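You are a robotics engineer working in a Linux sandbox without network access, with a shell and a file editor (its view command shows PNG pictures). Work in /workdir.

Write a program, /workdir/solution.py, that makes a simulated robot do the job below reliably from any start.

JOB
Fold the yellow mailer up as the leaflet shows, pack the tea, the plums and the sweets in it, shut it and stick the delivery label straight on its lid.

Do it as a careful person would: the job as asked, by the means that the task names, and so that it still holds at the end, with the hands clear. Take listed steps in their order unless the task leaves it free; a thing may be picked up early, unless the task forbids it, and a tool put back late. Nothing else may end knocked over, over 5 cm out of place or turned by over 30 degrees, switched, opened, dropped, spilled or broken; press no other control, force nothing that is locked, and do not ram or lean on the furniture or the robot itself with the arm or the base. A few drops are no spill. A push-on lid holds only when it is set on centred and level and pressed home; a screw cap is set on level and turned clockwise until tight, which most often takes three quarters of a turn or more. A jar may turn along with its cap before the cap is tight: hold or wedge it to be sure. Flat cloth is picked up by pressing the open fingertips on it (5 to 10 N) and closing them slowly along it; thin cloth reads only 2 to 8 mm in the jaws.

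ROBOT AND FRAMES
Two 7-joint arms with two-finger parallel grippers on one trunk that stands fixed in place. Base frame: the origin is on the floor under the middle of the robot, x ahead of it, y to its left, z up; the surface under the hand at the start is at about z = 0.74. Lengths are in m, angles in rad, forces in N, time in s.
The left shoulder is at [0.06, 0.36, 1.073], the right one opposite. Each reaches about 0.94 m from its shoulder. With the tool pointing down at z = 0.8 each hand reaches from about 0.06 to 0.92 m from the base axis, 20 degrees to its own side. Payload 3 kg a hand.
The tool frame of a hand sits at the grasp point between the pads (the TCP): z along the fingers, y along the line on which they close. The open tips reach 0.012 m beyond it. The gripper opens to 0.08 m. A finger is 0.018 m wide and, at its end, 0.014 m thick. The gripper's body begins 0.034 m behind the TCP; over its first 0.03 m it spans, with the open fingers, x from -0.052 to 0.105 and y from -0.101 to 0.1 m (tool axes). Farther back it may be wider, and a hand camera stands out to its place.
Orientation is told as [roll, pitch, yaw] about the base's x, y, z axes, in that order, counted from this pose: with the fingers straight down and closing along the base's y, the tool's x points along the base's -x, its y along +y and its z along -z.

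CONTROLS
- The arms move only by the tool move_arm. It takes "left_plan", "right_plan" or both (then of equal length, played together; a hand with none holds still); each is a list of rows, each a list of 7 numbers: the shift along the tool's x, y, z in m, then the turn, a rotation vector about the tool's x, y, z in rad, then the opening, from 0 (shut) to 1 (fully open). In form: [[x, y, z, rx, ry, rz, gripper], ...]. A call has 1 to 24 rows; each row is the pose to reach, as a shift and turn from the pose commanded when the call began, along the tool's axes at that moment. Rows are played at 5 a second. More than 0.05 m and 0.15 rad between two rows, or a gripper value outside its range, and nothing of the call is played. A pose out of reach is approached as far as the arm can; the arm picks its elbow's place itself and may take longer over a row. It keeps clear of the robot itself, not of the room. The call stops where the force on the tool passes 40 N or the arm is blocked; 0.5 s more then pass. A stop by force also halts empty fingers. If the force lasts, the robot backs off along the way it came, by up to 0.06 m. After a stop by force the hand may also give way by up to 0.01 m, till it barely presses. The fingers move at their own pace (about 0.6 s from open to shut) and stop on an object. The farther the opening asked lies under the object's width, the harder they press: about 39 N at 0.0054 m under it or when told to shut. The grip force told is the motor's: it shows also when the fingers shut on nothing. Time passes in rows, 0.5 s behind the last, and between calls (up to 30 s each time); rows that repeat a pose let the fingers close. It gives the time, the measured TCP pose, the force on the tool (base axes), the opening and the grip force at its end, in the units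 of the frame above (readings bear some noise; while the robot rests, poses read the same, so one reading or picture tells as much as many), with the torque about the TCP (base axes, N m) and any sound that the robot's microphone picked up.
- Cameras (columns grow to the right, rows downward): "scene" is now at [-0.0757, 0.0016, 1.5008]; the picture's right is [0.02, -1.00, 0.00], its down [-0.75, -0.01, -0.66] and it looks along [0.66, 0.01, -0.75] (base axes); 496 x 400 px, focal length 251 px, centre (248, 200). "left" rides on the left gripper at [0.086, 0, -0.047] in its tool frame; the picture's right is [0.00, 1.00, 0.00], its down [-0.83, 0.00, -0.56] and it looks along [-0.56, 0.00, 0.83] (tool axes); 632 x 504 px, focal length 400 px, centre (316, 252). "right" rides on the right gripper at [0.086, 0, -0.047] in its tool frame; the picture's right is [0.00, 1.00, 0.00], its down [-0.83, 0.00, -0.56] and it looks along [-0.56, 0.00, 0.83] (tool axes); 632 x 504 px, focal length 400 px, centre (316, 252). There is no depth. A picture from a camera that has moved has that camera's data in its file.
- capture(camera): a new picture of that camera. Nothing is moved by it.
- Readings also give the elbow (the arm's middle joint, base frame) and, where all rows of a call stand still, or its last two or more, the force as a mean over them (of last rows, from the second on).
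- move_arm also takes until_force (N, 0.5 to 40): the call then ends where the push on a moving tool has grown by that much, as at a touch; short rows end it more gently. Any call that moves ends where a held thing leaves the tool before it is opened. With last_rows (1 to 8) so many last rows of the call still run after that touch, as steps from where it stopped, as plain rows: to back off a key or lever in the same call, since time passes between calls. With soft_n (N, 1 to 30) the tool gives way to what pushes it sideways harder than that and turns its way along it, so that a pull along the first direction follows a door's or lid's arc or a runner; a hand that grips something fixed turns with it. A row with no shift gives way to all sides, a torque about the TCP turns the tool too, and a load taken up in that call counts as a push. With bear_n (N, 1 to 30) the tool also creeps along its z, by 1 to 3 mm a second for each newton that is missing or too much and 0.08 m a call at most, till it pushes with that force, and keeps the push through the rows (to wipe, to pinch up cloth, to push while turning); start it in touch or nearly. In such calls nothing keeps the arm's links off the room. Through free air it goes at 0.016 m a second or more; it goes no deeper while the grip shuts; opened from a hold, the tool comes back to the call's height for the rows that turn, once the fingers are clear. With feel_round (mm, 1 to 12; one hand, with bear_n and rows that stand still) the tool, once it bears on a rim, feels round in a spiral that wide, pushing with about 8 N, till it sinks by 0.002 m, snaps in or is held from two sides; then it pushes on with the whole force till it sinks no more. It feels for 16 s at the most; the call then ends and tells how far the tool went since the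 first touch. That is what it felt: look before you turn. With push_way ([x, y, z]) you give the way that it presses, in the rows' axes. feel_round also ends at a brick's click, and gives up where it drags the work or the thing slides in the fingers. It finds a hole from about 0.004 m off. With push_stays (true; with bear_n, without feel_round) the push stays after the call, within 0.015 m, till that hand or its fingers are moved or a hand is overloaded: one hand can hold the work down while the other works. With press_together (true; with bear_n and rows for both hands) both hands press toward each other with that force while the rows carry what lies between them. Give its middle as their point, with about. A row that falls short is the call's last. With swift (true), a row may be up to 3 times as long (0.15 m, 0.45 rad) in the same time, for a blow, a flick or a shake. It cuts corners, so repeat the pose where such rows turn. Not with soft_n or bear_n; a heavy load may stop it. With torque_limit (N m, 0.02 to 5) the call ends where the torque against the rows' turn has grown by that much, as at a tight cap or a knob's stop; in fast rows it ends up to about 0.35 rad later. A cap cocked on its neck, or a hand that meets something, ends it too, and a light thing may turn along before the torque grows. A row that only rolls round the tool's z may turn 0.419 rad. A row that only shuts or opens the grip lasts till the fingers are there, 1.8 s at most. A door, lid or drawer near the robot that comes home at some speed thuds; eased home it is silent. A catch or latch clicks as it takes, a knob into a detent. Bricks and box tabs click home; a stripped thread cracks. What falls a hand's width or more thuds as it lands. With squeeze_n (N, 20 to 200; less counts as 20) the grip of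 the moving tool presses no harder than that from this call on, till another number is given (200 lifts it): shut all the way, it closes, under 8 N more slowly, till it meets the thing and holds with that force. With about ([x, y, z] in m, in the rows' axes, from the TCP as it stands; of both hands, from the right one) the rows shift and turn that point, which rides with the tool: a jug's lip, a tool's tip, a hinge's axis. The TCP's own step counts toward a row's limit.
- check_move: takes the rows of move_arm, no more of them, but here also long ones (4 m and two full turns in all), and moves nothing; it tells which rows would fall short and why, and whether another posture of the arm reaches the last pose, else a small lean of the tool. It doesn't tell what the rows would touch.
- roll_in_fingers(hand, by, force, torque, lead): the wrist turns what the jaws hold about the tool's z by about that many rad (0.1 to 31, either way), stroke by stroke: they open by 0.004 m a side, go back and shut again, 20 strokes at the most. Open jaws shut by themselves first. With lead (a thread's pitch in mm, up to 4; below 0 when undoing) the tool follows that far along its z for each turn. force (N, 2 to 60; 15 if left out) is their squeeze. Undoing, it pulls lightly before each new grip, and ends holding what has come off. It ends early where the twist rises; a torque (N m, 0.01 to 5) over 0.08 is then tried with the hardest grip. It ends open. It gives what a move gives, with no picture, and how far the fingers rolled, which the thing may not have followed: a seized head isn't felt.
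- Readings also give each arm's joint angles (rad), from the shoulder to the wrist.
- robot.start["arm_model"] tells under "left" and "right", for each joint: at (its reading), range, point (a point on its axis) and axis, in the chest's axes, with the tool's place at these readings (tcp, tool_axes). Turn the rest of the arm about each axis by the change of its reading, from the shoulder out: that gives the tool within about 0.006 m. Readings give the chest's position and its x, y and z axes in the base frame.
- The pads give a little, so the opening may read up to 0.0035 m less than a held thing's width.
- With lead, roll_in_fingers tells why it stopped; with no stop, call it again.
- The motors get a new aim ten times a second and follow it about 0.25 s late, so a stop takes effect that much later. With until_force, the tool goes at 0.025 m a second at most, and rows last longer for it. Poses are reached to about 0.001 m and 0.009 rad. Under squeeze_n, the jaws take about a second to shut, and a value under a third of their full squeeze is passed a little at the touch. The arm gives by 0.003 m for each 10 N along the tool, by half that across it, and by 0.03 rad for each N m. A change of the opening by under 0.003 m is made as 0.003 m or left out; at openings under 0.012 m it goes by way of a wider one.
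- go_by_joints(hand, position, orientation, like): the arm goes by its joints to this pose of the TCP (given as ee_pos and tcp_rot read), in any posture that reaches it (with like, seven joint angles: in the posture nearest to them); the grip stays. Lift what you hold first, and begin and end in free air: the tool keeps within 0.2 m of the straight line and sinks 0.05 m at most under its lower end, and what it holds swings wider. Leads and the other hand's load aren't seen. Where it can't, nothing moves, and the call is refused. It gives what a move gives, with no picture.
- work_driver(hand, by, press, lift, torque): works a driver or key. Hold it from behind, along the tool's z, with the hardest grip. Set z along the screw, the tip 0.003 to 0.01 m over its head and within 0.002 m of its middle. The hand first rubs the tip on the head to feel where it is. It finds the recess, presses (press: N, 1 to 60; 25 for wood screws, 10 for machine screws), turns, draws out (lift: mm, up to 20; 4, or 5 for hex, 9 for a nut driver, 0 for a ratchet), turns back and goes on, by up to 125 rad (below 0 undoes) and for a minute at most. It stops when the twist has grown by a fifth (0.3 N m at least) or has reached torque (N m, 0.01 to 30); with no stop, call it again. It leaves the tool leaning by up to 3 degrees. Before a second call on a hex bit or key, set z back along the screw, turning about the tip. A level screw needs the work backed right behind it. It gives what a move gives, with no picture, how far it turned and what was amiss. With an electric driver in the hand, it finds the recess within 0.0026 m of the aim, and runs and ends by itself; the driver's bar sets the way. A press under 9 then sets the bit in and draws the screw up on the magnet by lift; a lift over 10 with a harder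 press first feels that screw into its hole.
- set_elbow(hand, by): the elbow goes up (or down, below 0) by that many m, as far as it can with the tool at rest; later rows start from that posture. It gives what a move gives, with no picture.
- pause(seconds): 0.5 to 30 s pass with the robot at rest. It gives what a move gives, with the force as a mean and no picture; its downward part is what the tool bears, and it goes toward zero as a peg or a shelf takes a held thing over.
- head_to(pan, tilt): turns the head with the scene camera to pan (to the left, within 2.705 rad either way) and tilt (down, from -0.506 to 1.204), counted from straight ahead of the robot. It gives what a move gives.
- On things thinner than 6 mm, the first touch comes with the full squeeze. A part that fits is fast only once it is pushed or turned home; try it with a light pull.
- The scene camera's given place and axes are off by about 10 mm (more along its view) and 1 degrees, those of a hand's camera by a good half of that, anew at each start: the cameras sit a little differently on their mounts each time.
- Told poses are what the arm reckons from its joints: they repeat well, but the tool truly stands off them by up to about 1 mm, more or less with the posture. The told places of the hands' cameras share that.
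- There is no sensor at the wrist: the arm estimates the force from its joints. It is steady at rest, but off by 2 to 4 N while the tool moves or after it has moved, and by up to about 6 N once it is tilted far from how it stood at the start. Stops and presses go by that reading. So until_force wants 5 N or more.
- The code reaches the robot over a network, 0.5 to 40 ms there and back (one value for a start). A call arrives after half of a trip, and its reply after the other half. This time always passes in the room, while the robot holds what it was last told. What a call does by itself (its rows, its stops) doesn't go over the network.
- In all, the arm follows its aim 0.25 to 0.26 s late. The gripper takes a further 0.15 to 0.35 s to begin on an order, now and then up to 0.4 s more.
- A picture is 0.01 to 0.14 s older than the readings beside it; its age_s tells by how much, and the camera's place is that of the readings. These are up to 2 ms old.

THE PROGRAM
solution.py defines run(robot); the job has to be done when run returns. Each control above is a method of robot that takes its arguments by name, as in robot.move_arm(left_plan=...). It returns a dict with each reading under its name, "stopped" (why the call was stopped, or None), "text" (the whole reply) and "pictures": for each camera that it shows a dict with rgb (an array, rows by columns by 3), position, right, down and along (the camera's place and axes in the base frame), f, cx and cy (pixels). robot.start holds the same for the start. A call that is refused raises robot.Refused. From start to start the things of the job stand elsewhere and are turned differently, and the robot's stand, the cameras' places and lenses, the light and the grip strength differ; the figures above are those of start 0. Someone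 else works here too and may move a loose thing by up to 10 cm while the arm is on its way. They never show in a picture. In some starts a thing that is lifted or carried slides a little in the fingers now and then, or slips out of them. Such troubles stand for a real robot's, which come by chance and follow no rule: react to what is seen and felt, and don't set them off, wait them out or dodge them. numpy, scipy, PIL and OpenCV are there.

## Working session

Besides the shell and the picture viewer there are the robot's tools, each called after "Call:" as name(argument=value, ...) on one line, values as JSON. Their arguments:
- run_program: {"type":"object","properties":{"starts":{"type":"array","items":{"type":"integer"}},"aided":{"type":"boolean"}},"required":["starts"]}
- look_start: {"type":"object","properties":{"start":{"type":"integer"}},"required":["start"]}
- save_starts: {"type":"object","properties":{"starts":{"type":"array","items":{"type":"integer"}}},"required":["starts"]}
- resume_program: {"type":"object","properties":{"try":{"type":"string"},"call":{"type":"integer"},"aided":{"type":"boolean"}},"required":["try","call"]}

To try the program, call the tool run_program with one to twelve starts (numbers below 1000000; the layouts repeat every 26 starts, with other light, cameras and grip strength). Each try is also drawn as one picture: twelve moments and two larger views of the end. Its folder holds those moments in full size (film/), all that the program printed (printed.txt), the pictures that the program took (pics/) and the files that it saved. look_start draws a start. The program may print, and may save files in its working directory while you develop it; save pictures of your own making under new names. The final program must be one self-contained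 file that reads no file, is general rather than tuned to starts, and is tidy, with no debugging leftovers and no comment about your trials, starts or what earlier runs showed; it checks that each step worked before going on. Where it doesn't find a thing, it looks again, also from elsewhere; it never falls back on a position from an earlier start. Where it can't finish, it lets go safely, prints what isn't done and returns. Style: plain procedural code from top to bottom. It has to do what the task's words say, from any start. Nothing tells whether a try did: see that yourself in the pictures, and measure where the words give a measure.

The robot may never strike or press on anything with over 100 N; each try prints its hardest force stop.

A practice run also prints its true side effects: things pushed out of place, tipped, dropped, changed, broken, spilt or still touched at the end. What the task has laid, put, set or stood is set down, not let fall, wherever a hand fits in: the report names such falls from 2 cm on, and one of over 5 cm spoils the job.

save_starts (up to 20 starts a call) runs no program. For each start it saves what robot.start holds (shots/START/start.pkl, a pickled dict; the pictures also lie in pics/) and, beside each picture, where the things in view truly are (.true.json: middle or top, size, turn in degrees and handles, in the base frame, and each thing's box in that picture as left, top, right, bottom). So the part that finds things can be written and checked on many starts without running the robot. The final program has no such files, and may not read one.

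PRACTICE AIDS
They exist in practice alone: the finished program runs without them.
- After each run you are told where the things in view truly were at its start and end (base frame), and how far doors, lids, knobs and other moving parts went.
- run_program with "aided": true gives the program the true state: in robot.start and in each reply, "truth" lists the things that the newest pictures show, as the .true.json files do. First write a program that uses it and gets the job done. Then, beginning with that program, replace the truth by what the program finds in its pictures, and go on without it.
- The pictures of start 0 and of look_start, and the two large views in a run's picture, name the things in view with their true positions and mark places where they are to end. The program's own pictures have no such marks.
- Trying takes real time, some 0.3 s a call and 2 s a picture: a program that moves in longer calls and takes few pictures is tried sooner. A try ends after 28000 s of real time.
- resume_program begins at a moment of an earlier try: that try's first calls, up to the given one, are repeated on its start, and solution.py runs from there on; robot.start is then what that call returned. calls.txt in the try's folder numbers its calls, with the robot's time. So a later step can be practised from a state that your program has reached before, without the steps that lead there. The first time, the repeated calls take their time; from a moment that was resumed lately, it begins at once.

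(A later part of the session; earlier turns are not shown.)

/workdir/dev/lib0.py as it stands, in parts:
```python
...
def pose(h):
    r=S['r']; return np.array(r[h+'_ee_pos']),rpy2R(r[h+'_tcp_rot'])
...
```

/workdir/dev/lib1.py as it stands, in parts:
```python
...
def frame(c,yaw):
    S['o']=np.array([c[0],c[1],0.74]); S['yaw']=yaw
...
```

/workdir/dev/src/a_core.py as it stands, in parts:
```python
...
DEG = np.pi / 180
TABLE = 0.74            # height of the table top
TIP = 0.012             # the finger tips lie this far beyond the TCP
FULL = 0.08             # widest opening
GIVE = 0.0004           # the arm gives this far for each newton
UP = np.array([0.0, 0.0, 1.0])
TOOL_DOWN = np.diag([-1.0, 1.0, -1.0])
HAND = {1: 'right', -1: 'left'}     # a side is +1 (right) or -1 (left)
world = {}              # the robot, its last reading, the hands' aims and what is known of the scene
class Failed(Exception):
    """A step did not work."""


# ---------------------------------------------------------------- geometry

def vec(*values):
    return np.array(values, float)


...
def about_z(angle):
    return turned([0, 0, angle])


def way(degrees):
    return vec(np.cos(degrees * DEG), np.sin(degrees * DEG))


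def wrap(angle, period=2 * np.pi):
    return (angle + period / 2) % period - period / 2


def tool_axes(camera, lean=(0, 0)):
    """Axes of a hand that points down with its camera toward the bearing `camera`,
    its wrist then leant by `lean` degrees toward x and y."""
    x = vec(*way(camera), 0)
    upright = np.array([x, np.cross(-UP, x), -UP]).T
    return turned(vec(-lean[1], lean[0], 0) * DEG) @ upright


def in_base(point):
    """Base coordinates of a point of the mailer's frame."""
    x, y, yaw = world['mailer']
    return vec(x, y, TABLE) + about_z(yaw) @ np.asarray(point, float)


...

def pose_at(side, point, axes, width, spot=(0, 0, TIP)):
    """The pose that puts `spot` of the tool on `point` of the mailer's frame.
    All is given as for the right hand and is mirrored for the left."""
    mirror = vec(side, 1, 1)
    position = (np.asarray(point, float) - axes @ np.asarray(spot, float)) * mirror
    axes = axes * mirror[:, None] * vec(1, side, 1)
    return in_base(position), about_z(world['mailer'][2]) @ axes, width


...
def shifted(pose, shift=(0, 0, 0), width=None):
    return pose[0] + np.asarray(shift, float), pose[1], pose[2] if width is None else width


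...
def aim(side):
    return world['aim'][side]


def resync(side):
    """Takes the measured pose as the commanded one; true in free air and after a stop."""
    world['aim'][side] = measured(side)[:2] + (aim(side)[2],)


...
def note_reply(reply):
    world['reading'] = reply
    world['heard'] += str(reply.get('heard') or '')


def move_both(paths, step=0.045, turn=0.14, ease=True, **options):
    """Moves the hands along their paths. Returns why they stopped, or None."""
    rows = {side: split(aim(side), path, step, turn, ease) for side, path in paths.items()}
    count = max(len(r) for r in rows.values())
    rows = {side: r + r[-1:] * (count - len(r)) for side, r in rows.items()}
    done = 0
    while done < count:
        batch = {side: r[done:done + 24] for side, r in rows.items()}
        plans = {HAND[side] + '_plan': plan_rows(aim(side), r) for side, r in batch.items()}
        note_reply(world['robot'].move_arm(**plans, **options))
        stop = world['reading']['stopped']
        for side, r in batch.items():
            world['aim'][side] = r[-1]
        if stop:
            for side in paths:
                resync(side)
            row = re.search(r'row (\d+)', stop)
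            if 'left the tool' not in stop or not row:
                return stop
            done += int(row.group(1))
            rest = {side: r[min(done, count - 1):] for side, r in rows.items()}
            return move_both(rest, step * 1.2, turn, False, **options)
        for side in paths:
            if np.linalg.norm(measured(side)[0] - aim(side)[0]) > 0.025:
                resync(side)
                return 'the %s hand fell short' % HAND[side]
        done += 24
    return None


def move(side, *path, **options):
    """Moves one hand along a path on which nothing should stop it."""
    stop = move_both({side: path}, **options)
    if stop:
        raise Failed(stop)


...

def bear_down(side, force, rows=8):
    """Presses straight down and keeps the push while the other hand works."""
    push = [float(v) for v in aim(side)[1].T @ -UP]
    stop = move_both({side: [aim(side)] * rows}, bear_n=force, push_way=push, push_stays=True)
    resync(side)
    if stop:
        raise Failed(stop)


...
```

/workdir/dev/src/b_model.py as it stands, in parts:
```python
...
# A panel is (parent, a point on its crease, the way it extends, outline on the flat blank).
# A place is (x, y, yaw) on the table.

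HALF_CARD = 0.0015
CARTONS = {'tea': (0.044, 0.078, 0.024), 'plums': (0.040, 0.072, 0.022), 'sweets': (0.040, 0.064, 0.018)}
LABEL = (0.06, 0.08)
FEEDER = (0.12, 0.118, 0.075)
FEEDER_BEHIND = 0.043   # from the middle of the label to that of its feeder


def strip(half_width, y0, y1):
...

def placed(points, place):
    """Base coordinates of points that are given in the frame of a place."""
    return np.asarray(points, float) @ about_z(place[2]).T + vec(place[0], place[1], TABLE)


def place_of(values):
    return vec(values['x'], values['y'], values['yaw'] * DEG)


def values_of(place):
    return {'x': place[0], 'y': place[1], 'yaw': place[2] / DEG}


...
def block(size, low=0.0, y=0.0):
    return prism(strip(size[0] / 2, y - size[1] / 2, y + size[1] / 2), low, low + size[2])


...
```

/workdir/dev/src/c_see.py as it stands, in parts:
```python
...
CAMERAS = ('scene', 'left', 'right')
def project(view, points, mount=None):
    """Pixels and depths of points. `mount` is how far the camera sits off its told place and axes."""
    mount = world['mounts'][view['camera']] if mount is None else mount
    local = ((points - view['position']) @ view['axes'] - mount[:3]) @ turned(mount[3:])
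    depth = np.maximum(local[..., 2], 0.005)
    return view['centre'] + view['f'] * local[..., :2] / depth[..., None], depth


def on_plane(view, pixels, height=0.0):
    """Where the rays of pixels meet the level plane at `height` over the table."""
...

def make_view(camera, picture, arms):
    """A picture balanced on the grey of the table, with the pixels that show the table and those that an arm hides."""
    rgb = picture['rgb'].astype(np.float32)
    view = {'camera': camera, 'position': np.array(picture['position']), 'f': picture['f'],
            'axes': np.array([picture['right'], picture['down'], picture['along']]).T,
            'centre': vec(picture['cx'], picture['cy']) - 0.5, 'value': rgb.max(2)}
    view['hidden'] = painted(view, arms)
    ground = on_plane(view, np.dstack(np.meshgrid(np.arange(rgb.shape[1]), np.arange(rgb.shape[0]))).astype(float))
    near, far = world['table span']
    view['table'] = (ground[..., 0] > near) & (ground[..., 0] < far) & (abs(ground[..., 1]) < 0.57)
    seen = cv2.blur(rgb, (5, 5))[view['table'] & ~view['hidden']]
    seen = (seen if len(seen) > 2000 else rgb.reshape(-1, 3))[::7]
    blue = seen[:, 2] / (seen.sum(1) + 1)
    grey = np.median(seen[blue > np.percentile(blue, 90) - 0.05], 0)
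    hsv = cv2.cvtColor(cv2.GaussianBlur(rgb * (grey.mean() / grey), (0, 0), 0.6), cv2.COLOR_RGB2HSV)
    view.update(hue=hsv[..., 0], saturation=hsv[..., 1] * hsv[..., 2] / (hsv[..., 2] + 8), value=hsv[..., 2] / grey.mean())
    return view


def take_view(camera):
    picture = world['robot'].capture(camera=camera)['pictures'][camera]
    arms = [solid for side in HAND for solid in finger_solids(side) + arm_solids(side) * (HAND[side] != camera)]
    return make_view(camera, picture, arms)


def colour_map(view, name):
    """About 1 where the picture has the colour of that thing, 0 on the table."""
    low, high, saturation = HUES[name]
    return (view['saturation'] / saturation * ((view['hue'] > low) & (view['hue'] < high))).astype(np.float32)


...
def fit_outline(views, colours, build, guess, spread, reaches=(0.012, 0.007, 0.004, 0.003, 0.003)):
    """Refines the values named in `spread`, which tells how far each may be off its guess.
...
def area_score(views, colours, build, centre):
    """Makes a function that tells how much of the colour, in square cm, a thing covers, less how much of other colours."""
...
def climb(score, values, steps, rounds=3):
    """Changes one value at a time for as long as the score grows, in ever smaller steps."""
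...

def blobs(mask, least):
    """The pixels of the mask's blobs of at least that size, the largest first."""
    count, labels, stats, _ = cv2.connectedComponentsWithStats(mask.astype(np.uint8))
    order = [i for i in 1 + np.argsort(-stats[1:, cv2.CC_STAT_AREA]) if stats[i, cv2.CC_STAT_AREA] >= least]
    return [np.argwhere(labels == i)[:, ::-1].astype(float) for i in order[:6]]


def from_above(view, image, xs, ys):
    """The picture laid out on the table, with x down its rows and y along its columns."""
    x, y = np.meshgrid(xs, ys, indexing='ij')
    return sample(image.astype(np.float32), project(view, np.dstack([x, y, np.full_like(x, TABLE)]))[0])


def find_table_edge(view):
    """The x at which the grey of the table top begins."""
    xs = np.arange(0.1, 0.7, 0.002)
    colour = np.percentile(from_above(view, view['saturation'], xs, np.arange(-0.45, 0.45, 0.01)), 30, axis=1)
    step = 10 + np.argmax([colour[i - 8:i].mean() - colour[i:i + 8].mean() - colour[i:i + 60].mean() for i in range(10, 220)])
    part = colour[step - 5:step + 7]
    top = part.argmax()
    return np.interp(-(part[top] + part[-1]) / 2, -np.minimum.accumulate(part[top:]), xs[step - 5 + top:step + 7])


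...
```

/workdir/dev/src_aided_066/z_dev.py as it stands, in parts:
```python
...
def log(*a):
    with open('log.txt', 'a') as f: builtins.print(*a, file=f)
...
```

```bash
cd /workdir/dev/src && python3 - <<'E'
import re
s=open('a_core.py').read()
s=s.replace('''GIVE = 0.0004           # the arm gives this far for each newton
''','')
s=s.replace('''    """A step did not work."""

''','''    """A step did not work."""


def check(condition, trouble):
    if not condition:
        raise Failed(trouble)

''')
s=s.replace('''def in_base(point):
    """Base coordinates of a point of the mailer's frame."""
    x, y, yaw = world['mailer']
    return vec(x, y, TABLE) + about_z(yaw) @ np.asarray(point, float)
''','''def placed(points, place):
    """Base coordinates of points that are given in the frame of a place (x, y, yaw) on the table."""
    return np.asarray(points, float) @ about_z(place[2]).T + vec(place[0], place[1], TABLE)


def in_base(point):
    return placed(point, world['mailer'])
''')
s=s.replace('''def pose_at(side, point, axes, width, spot=(0, 0, TIP)):
    """The pose that puts `spot` of the tool on `point` of the mailer's frame.
    All is given as for the right hand and is mirrored for the left."""
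    mirror = vec(side, 1, 1)
''','''def pose_at(side, point, axes, width, spot=(0, 0, TIP), place=None):
    """The pose (position, axes, opening) that puts `spot` of the tool on `point` of the mailer's frame, or that of `place`.
    All is given as for the right hand and is mirrored for the left."""
    place = world['mailer'] if place is None else place
    mirror = vec(side, 1, 1)
''')
s=s.replace("return in_base(position), about_z(world['mailer'][2]) @ axes, width","return placed(position, place), about_z(place[2]) @ axes, width")
s=re.sub(r'def force_on\(side\):.*?\n\n\n','',s,flags=re.S,count=1)
s=s.replace('''    done = 0
    while done < count:''','''    for side in paths:
        world['doing'][side] = 'moving'
    done = 0
    while done < count:''')
s=s.replace('''    stop = move_both({side: path}, **options)
    if stop:
        raise Failed(stop)
''','''    stop = move_both({side: path}, **options)
    check(not stop, stop)
''')
s=s[:s.index('def bear_down')]+'''def swing(side, pose, wrist=0.0):
    """Goes to a pose by the joints, with the elbow up and the forearm rolled by about `wrist`."""
    orientation = Rotation.from_matrix(pose[1] @ TOOL_DOWN).as_euler('xyz')
    world['doing'][side] = 'moving'
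    try:
        note_reply(world['robot'].go_by_joints(hand=HAND[side], position=pose[0].tolist(), orientation=orientation.tolist(),
                                               like=[0, 0, 0, 2.4, wrist, 0.6, -1.5 * side - 0.8 * wrist]))
    except world['robot'].Refused as refusal:
        raise Failed(str(refusal))
    resync(side)
    check(not world['reading']['stopped'], world['reading']['stopped'])


def bear_down(side, force, doing='pressing'):
    """Presses straight down and keeps the push while the other hand works."""
    push = [float(v) for v in aim(side)[1].T @ -UP]
    stop = move_both({side: [aim(side)] * 8}, bear_n=force, push_way=push, push_stays=True)
    resync(side)
    check(not stop, stop)
    world['doing'][side] = doing


def draw_back(side):
    """Takes a hand off what it touches and back along its fingers."""
    resync(side)
    lifted = shifted(aim(side), UP * 0.011)
    move_both({side: [lifted, shifted(lifted, -0.05 * lifted[1][:, 2])]}, step=0.011, ease=False)
    resync(side)


'''
open('a_core.py','w').write(s)

s=open('b_model.py').read()
s=re.sub(r'def placed\(points, place\):.*?\n\n\n','',s,flags=re.S,count=1)
s=s.replace("# A place is (x, y, yaw) on the table.\n","")
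s=s.replace("LABEL = (0.06, 0.08)\n","LABEL = (0.06, 0.08, 0.0005)\n")
s=s.replace("FEEDER_BEHIND = 0.043   # from the middle of the label to that of its feeder\n","FEEDER_BEHIND = 0.043   # from the middle of the label to that of its feeder\nLID_TOP = 0.063\n")
open('b_model.py','w').write(s.lstrip('\n'))

s=open('c_see.py').read()
s=s.replace('''    near, far = world['table span']
    view['table'] = (ground[..., 0] > near) & (ground[..., 0] < far) & (abs(ground[..., 1]) < 0.57)
''','''    view['table'] = (abs(ground[..., 0] - world['edge'] - 0.25) < 0.25) & (abs(ground[..., 1]) < 0.57)
''')
s=s[:s.index('def find_table_edge')]
open('c_see.py','w').write(s)
E
cat > d1_look.py <<'E'
# ---------------------------------------------------------------- looking

def view_pose(side, tip=(0.24, -0.05, 0.25), camera=0, lean=(8, 0), place=None):
    """A pose beside the mailer, clear of its lid, from which the hand's camera sees it."""
    x, y, yaw = world['mailer'] if place is None else place
    square = -90 * DEG + np.clip(wrap(yaw + 90 * DEG), -0.4, 0.4)
    return pose_at(side, tip, tool_axes(camera, lean), FULL, place=vec(np.clip(x, 0.47, world['edge'] + 0.28), y, square))


def park(side, place=None):
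    """Takes a hand up and out to its view pose."""
    if world['doing'][side] == 'parked':
        return
    if world['doing'][side] != 'moving':
        draw_back(side)
    position, axes, width = aim(side)
    clear = position + UP * max(0, TABLE + 0.13 - position[2])
    beside = view_pose(side, (0.2 - 0.07 * axes[2, 2], -0.05, 0.2), place=place)[0]
    move_both({side: [(clear, axes, width), (beside, axes, FULL)]})
    swing(side, view_pose(side, place=place))
    world['doing'][side] = 'parked'


def park_both():
    for side in sorted(HAND, key=lambda side: world['doing'][side] != 'moving'):
        park(side)


def parked_views():
    return [take_view('scene')] + [take_view(HAND[side]) for side in HAND if world['doing'][side] == 'parked']


def look(*panels):
    """Measures where the mailer stands and how far the named panels are folded."""
    views = parked_views()
    values, fit = measure_mailer(views, {**world['folds'], **values_of(world['mailer'])}, panels)
    values = dev_look(views, panels, values, fit)
    world['mailer'] = place_of(values)
    world['folds'].update({name: values[name] for name in world['folds']})


def measure_mailer(views, guess, panels):
    colours = [colour_map(view, 'mailer') for view in views]
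    score = area_score(views, colours, mailer_solids, in_base((0, 0, 0)))
    for name in panels:
        guess[name] = max(range(0, 131, 6), key=lambda angle: score({**guess, name: angle}))
    guess = climb(score, guess, {'x': 0.008, 'y': 0.008, 'yaw': 3, **dict.fromkeys(panels, 6)})[0]
    spread = {'x': 0.01, 'y': 0.01, 'yaw': 3, **{name: 3 for name, angle in world['folds'].items() if angle > 5}, **dict.fromkeys(panels, 8)}
    values, counts = fit_outline(views, colours, mailer_solids, guess, spread)
    return values, counts[:, 1].sum() / max(counts[:, 0].sum(), 1)


def find_table_edge(view):
    """The x at which the grey of the table top begins."""
    xs = np.arange(0.1, 0.7, 0.002)
    colour = np.percentile(from_above(view, view['saturation'], xs, np.arange(-0.45, 0.45, 0.01)), 30, axis=1)
    step = 10 + np.argmax([colour[i - 8:i].mean() - colour[i:i + 8].mean() - colour[i:i + 60].mean() for i in range(10, 220)])
    part = colour[step - 5:step + 7]
    top = part.argmax()
    return np.interp(-(part[top] + part[-1]) / 2, -np.minimum.accumulate(part[top:]), xs[step - 5 + top:step + 7])


def find_blank(view):
    """Searches the scene picture for the flat blank."""
    colour = colour_map(view, 'mailer')
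    spots = blobs(opened((colour > 0.5) & view['table'], 3), 300)
    check(spots, 'the mailer was not seen')
    middle = on_plane(view, spots[0]).mean(0)
    score = area_score([view], [colour], mailer_solids, middle)
    trials = [values_of(vec(*middle[:2] - 0.06 * way(yaw + 90), yaw * DEG)) for yaw in range(0, 360, 15)]
    trials = [climb(score, trial, {'x': 0.02, 'y': 0.02, 'yaw': 6}) for trial in sorted(trials, key=score)[-4:]]
    return max(trials, key=lambda trial: trial[1])[0]


def map_table(view):
    """Finds the bare parts of the table top, the foot of the leaflet and roughly the label on its feeder."""
    xs, ys = np.arange(0, 0.7, 0.005) + world['edge'], np.arange(-0.75, 0.75, 0.005)
    x, y = np.meshgrid(xs, ys, indexing='ij')
    value, saturation, hidden = (from_above(view, view[name], xs, ys) for name in ('value', 'saturation', 'hidden'))
    grey, light = (saturation < 0.25) & (hidden < 0.5), np.log(value + 0.01)
    terms = np.dstack([np.ones_like(x), x, y, x * y, y * y])
    bare = grey & (x < xs[84]) & (abs(y) < 0.55) & (abs(light) < 0.5)
    for limit in (0.25, 0.15, 0.1, 0.07):
        excess = light - terms @ np.linalg.lstsq(terms[bare], light[bare], rcond=None)[0]
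        bare &= abs(excess) < limit

    def points_of(cells):
        return np.c_[xs[cells[:, 1].astype(int)], ys[cells[:, 0].astype(int)]]

    roomy = cv2.erode((grey & (abs(excess) < 0.25)).astype(np.uint8), np.ones((21, 21)), borderValue=0) > 0
    world['bare'] = np.c_[x[roomy], y[roomy]][::7]
    leaflet = blobs(opened(grey & (excess > 0.15) & (x > xs[70]) & (abs(y) < 0.5), 2), 200)
    feeder = blobs(opened((excess < -0.45) & (saturation < 0.5) & (hidden < 0.5) & (abs(y) < 0.68) & (x > xs[6]) & (x < xs[124]), 5), 150)
    check(leaflet and feeder, 'the leaflet or the label feeder was not seen')
    foot = points_of(leaflet[0])
    world['leaflet'] = np.array([(foot[foot[:, 1] == column, 0].min(), column) for column in np.unique(foot[:, 1])])
    middle = points_of(feeder[0]).mean(0)
    world['label'] = vec(*on_plane(view, project(view, vec(*middle, TABLE))[0], FEEDER[2] * 0.7)[:2] - vec(0.02, 0), -90 * DEG)


def survey():
    """Finds the table and the things on it, and learns from views of the flat blank how the cameras sit on their mounts."""
    note_reply(world['robot'].head_to(pan=0.0, tilt=0.85))
    move_both({side: [(vec(0.45, -0.3 * side, TABLE + 0.42), tool_axes(-90 * side), FULL)] for side in HAND})
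    world['edge'] = find_table_edge(take_view('scene'))
    views = [take_view(camera) for camera in CAMERAS]
    guess = find_blank(views[0])
    world['mailer'] = place_of(guess)
    for stand in [((0.19, -0.10, 0.27), -80, (22, -5)), ((0.2, 0.02, 0.21), 35, (10, 0)), ()]:
        stop = move_both({side: [view_pose(side, *stand)] for side in HAND})
        check(not stop, stop)
        views += [take_view(HAND[side]) for side in HAND]
    world['doing'] = dict.fromkeys(HAND, 'parked')
    colours = [colour_map(view, 'mailer') for view in views]
    guess = climb(area_score(views[1:], colours[1:], mailer_solids, in_base((0, 0, 0))), guess, {'x': 0.01, 'y': 0.01, 'yaw': 2})[0]
    spread = {'x': 0.02, 'y': 0.02, 'yaw': 3, **{(camera, i): 0.015 for camera in CAMERAS for i in range(6)}}
    values, counts = fit_outline(views, colours, mailer_solids, guess, spread, (0.025, 0.02, 0.012, 0.007, 0.004, 0.003, 0.003))
    log('survey', counts.tolist(), [np.round([values[c, i] * 1000 for i in range(6)], 1) for c in CAMERAS])
    check((counts[:, 1] > 0.6 * counts[:, 0]).all(), 'the views of the blank do not agree')
    for camera in CAMERAS:
        world['mounts'][camera] += [values[camera, i] for i in range(6)]
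    world['mailer'], world['edge'] = place_of(values), find_table_edge(views[0])
    map_table(views[0])
    for name in CARTONS:
        world['cartons'][name] = find_carton(name, views[:1])
    find_label()
    park(1)
    dev_survey()


def carton_solids(name):
    return lambda values: [placed(block(CARTONS[name]), place_of(values))]


def find_carton(name, views):
    """The place of a carton, by the view in which it shows largest."""
    found = []
    for view in views:
        patches = cv2.morphologyEx((colour_map(view, name) > 0.55).astype(np.uint8), cv2.MORPH_CLOSE, np.ones((3, 3)))
        for pixels in blobs(opened(patches & ~view['hidden'], 2 if view['camera'] == 'scene' else 7), 25):
            hull = cv2.convexHull(pixels.astype(np.int32))
            outline = on_plane(view, hull[:, 0].astype(float), 0.015)[:, :2].astype(np.float32)
            (x, y), size, _ = cv2.minAreaRect(outline)
            if 0.02 < min(size) < 0.09 and 0.045 < max(size) < 0.125 and 0 < x - world['edge'] < 0.6 and abs(y) < 0.66:
                found.append((len(pixels), view, hull, x, y))
    check(found, 'the %s was not seen' % name)
    _, view, hull, x, y = max(found, key=lambda entry: entry[0])
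    colour = cv2.fillConvexPoly(np.zeros_like(view['value']), hull, 1)
    score = area_score([{**view, 'table': True}], [colour], carton_solids(name), vec(x, y, TABLE))
    guess = max(({'x': x, 'y': y, 'yaw': yaw} for yaw in range(0, 180, 10)), key=score)
    guess = climb(score, guess, {'x': 0.004, 'y': 0.004, 'yaw': 5})[0]
    return place_of(fit_outline([view], [cv2.blur(colour, (3, 3))], carton_solids(name), guess, {'x': 0.005, 'y': 0.005, 'yaw': 8})[0])


def label_solids(height):
    return lambda values: [placed(block(LABEL, height), place_of(values))]


def find_label():
    """The right hand looks at the label on its feeder; the label's y points from its free end toward the feeder."""
    for _ in range(3):
        x, y, _ = world['label']
        move(1, (vec(x - 0.03, y, TABLE + 0.22), tool_axes(180), FULL))
        view = take_view('right')
        ground = on_plane(view, pixel_grid(view), FEEDER[2])[..., :2]
        near = (np.linalg.norm(ground - (x, y), axis=2) < 0.13) & ~view['hidden']
        dark = blobs(opened(near & (view['value'] < 0.65) & (view['saturation'] < 0.5), 7), 3000)
        if not dark:
            continue
        feeder = cv2.fillConvexPoly(np.zeros_like(view['value']), cv2.convexHull(np.vstack(dark).astype(np.int32)), 1) > 0
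        white = np.percentile(view['value'][feeder], 93)
        colour = np.clip((view['value'] / white - 0.6) / 0.4, 0, 1).astype(np.float32)
        paper = cv2.morphologyEx(((colour > 0.55) & feeder).astype(np.uint8), cv2.MORPH_CLOSE, np.ones((11, 11)))
        for pixels in blobs(opened(paper, 25), 3000)[:1]:
            middle, size, angle = cv2.minAreaRect(on_plane(view, pixels, FEEDER[2])[:, :2].astype(np.float32))
            yaw = angle + 90 * (size[0] > size[1])
            yaw += 180 * ((on_plane(view, np.vstack(dark), FEEDER[2])[:, :2].mean(0) - middle) @ way(yaw + 90) < 0)
            values, counts = fit_outline([view], [colour], label_solids(FEEDER[2]), {'x': middle[0], 'y': middle[1], 'yaw': wrap(yaw, 360)},
                                         {'x': 0.005, 'y': 0.005, 'yaw': 5}, (0.004, 0.003, 0.002))
            world['label'] = place_of(values)
            log('label', world['label'], size, counts.tolist(), white)
            if counts[0, 1] > 30 and np.linalg.norm(world['label'][:2] - (x, y)) < 0.05:
                return
    raise Failed('the label was not seen')


E
cat > d2_plan.py <<'E'
# ---------------------------------------------------------------- making room
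# A zone is a list of rectangles (left, right, front, back) in the mailer's frame.

BLANK = [(-0.23, 0.23, -0.06, 0.06), (-0.15, 0.15, -0.12, 0.225), (-0.085, 0.085, 0.2, 0.287)]
LOW_WORK = BLANK + [(-0.32, 0.32, -0.05, 0.06)]
HIGH_WORK = BLANK + [(-0.36, 0.36, -0.11, 0.11)]
OVERHANG = 0.02         # of the front wall, while the first creases are made


def wing_zone(side):
    return [(*sorted([0.05 * side, 0.33 * side]), 0.0, 0.27), (*sorted([0.05 * side, 0.24 * side]), 0.0, 0.32)]


def room(points, places, zone):
    """How far each point lies outside the zone at each of the places; below 0 inside."""
    offset = np.reshape(points, (1, -1, 2)) - np.reshape(places, (-1, 1, 3))[..., :2]
    yaw = np.reshape(places, (-1, 3))[:, 2:]
    x = offset[..., 0] * np.cos(yaw) + offset[..., 1] * np.sin(yaw)
    y = offset[..., 1] * np.cos(yaw) - offset[..., 0] * np.sin(yaw)
    gaps = []
    for left, right, front, back in zone:
        across, along = np.maximum(left - x, x - right), np.maximum(front - y, y - back)
        gaps.append(np.hypot(np.maximum(across, 0), np.maximum(along, 0)) + np.minimum(np.maximum(across, along), 0))
    return np.min(gaps, 0)


def crowding(places, low, high):
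    """For each place, a cost for how near the feeder, the leaflet and the robot are, and the room left to each carton."""
    feeder = placed([(x, FEEDER_BEHIND + y, 0) for x in (-0.06, 0, 0.06) for y in (-0.06, 0, 0.06)], world['label'])[:, :2]
    fixed = np.vstack([feeder, world['leaflet'][::4], world['leaflet'][-1:], [(0.14, y) for y in np.arange(-0.2, 0.21, 0.05)]])
    gap = room(fixed, places, high).min(1)
    cost = 300 * np.maximum(0.012 - gap, 0) + 25 * np.maximum(0.04 - gap, 0)
    return cost, room([place[:2] for place in world['cartons'].values()], places, low)


def route(start, goal, bow=(0, 0), turns=0):
    """Places from start to goal, along a line that is bent aside by `bow`."""
    change = vec(*(goal - start)[:2], wrap(goal[2] - start[2]) + 2 * np.pi * turns)
    return np.array([start + change * part + vec(*bow, 0) * np.sin(np.pi * part) for part in np.linspace(0, 1, 25)])


def route_cost(places):
    cost, cartons = crowding(places, BLANK, BLANK)
    length = np.linalg.norm(np.diff(places * vec(1, 1, 0.2), axis=0), axis=1).sum()
    off_table = max(world['edge'] + 0.09 - places[:, 0].min(), 0)
    return cost.max() + 0.2 * cost.mean() + 0.4 * (cartons.min(0) < 0.055).sum() + 3 * length + 200 * off_table


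def best_route(goal):
    """The cheapest way for the flat blank to `goal`, and its cost."""
    start = world['mailer']
    turn = wrap(goal[2] - start[2])
    routes = [route(start, goal, (x, y), turns) for x in (-0.05, 0, 0.05) for y in (-0.1, -0.05, 0, 0.05, 0.1)
              for turns in [0] + [-np.sign(turn)] * int(abs(turn) > 2)]
    costs = [route_cost(places) for places in routes]
    return routes[int(np.argmin(costs))], min(costs)


def choose_places():
    """Chooses where the blank is creased at the table's edge, where it is then folded, and which hand works at the edge."""
    places = np.array([(x, y, yaw * DEG) for x in np.arange(max(0.42, world['edge'] + 0.1), 0.57, 0.015)
                       for y in np.arange(-0.2, 0.35, 0.02) for yaw in range(-114, -65, 6)])
    plans = []
    for side in HAND:
        cost, cartons = crowding(places, LOW_WORK, HIGH_WORK + wing_zone(side))
        cost += 0.4 * (cartons < 0.055).sum(1) + (((places - vec(0.49, 0, -90 * DEG)) / vec(0.07, 0.25, 0.5)) ** 2).sum(1)
        work = places[cost.argmin()]
        for y in np.arange(0, 0.27, 0.03) * side:
            edge = vec(world['edge'] + 0.119 - OVERHANG, y, -90 * DEG)
            total = cost.min() + best_route(edge)[1] + route_cost(route(edge, work)) + ((abs(y) - 0.07) / 0.2) ** 2
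            plans.append((total, side, edge, work))
    _, world['edge hand'], world['edge place'], world['work place'] = min(plans, key=lambda plan: plan[0])
    log('plan', round(_, 2), world['edge hand'], world['edge place'], world['work place'])


def clear_way(places):
    """Moves the cartons that lie on the blank's way, or where the hands will work, to bare spots."""
    places = np.vstack([places, route(world['edge place'], world['work place'])])

    def room_at(points):
        return np.minimum(room(points, places, BLANK).min(0), room(points, world['work place'], LOW_WORK)[0])

    def distance_to(points):
        return np.linalg.norm(world['bare'][:, None] - np.reshape(points, (-1, 2)), axis=2).min(1)

    for name in CARTONS:
        if room_at(world['cartons'][name][:2]) < 0.05:
            reach = distance_to((0.06, 0.36))
            spare = np.min([room_at(world['bare']) - 0.07, distance_to(world['leaflet']) - 0.15, distance_to(world['label'][:2]) - 0.25,
                            distance_to([world['cartons'][other][:2] for other in CARTONS if other != name]) - 0.115,
                            reach - 0.33, 0.75 - reach], 0)
            cost = distance_to(world['cartons'][name][:2]) - 30 * np.minimum(spare, 0)
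            attempt(set_aside, name, world['bare'][cost.argmin()])


E
python3 - <<'E'
s=open('/workdir/dev/src/c_see.py').read()
s=s.replace('''def make_view(''','''def pixel_grid(view):
    rows, columns = view['value'].shape
    return np.dstack(np.meshgrid(np.arange(columns), np.arange(rows))).astype(float)


def make_view(''')
s=s.replace("on_plane(view, np.dstack(np.meshgrid(np.arange(rgb.shape[1]), np.arange(rgb.shape[0]))).astype(float))","on_plane(view, pixel_grid(view))")
s=s.replace('''def blobs(''','''def opened(mask, size):
    """The mask without its parts that are thinner than `size` pixels."""
    return cv2.morphologyEx(mask.astype(np.uint8), cv2.MORPH_OPEN, np.ones((size, size)))


def blobs(''')
s=s.replace("order[:6]]","order[:10]]")
open('/workdir/dev/src/c_see.py','w').write(s.lstrip('\n'))
E
```

```text
(no output)
```

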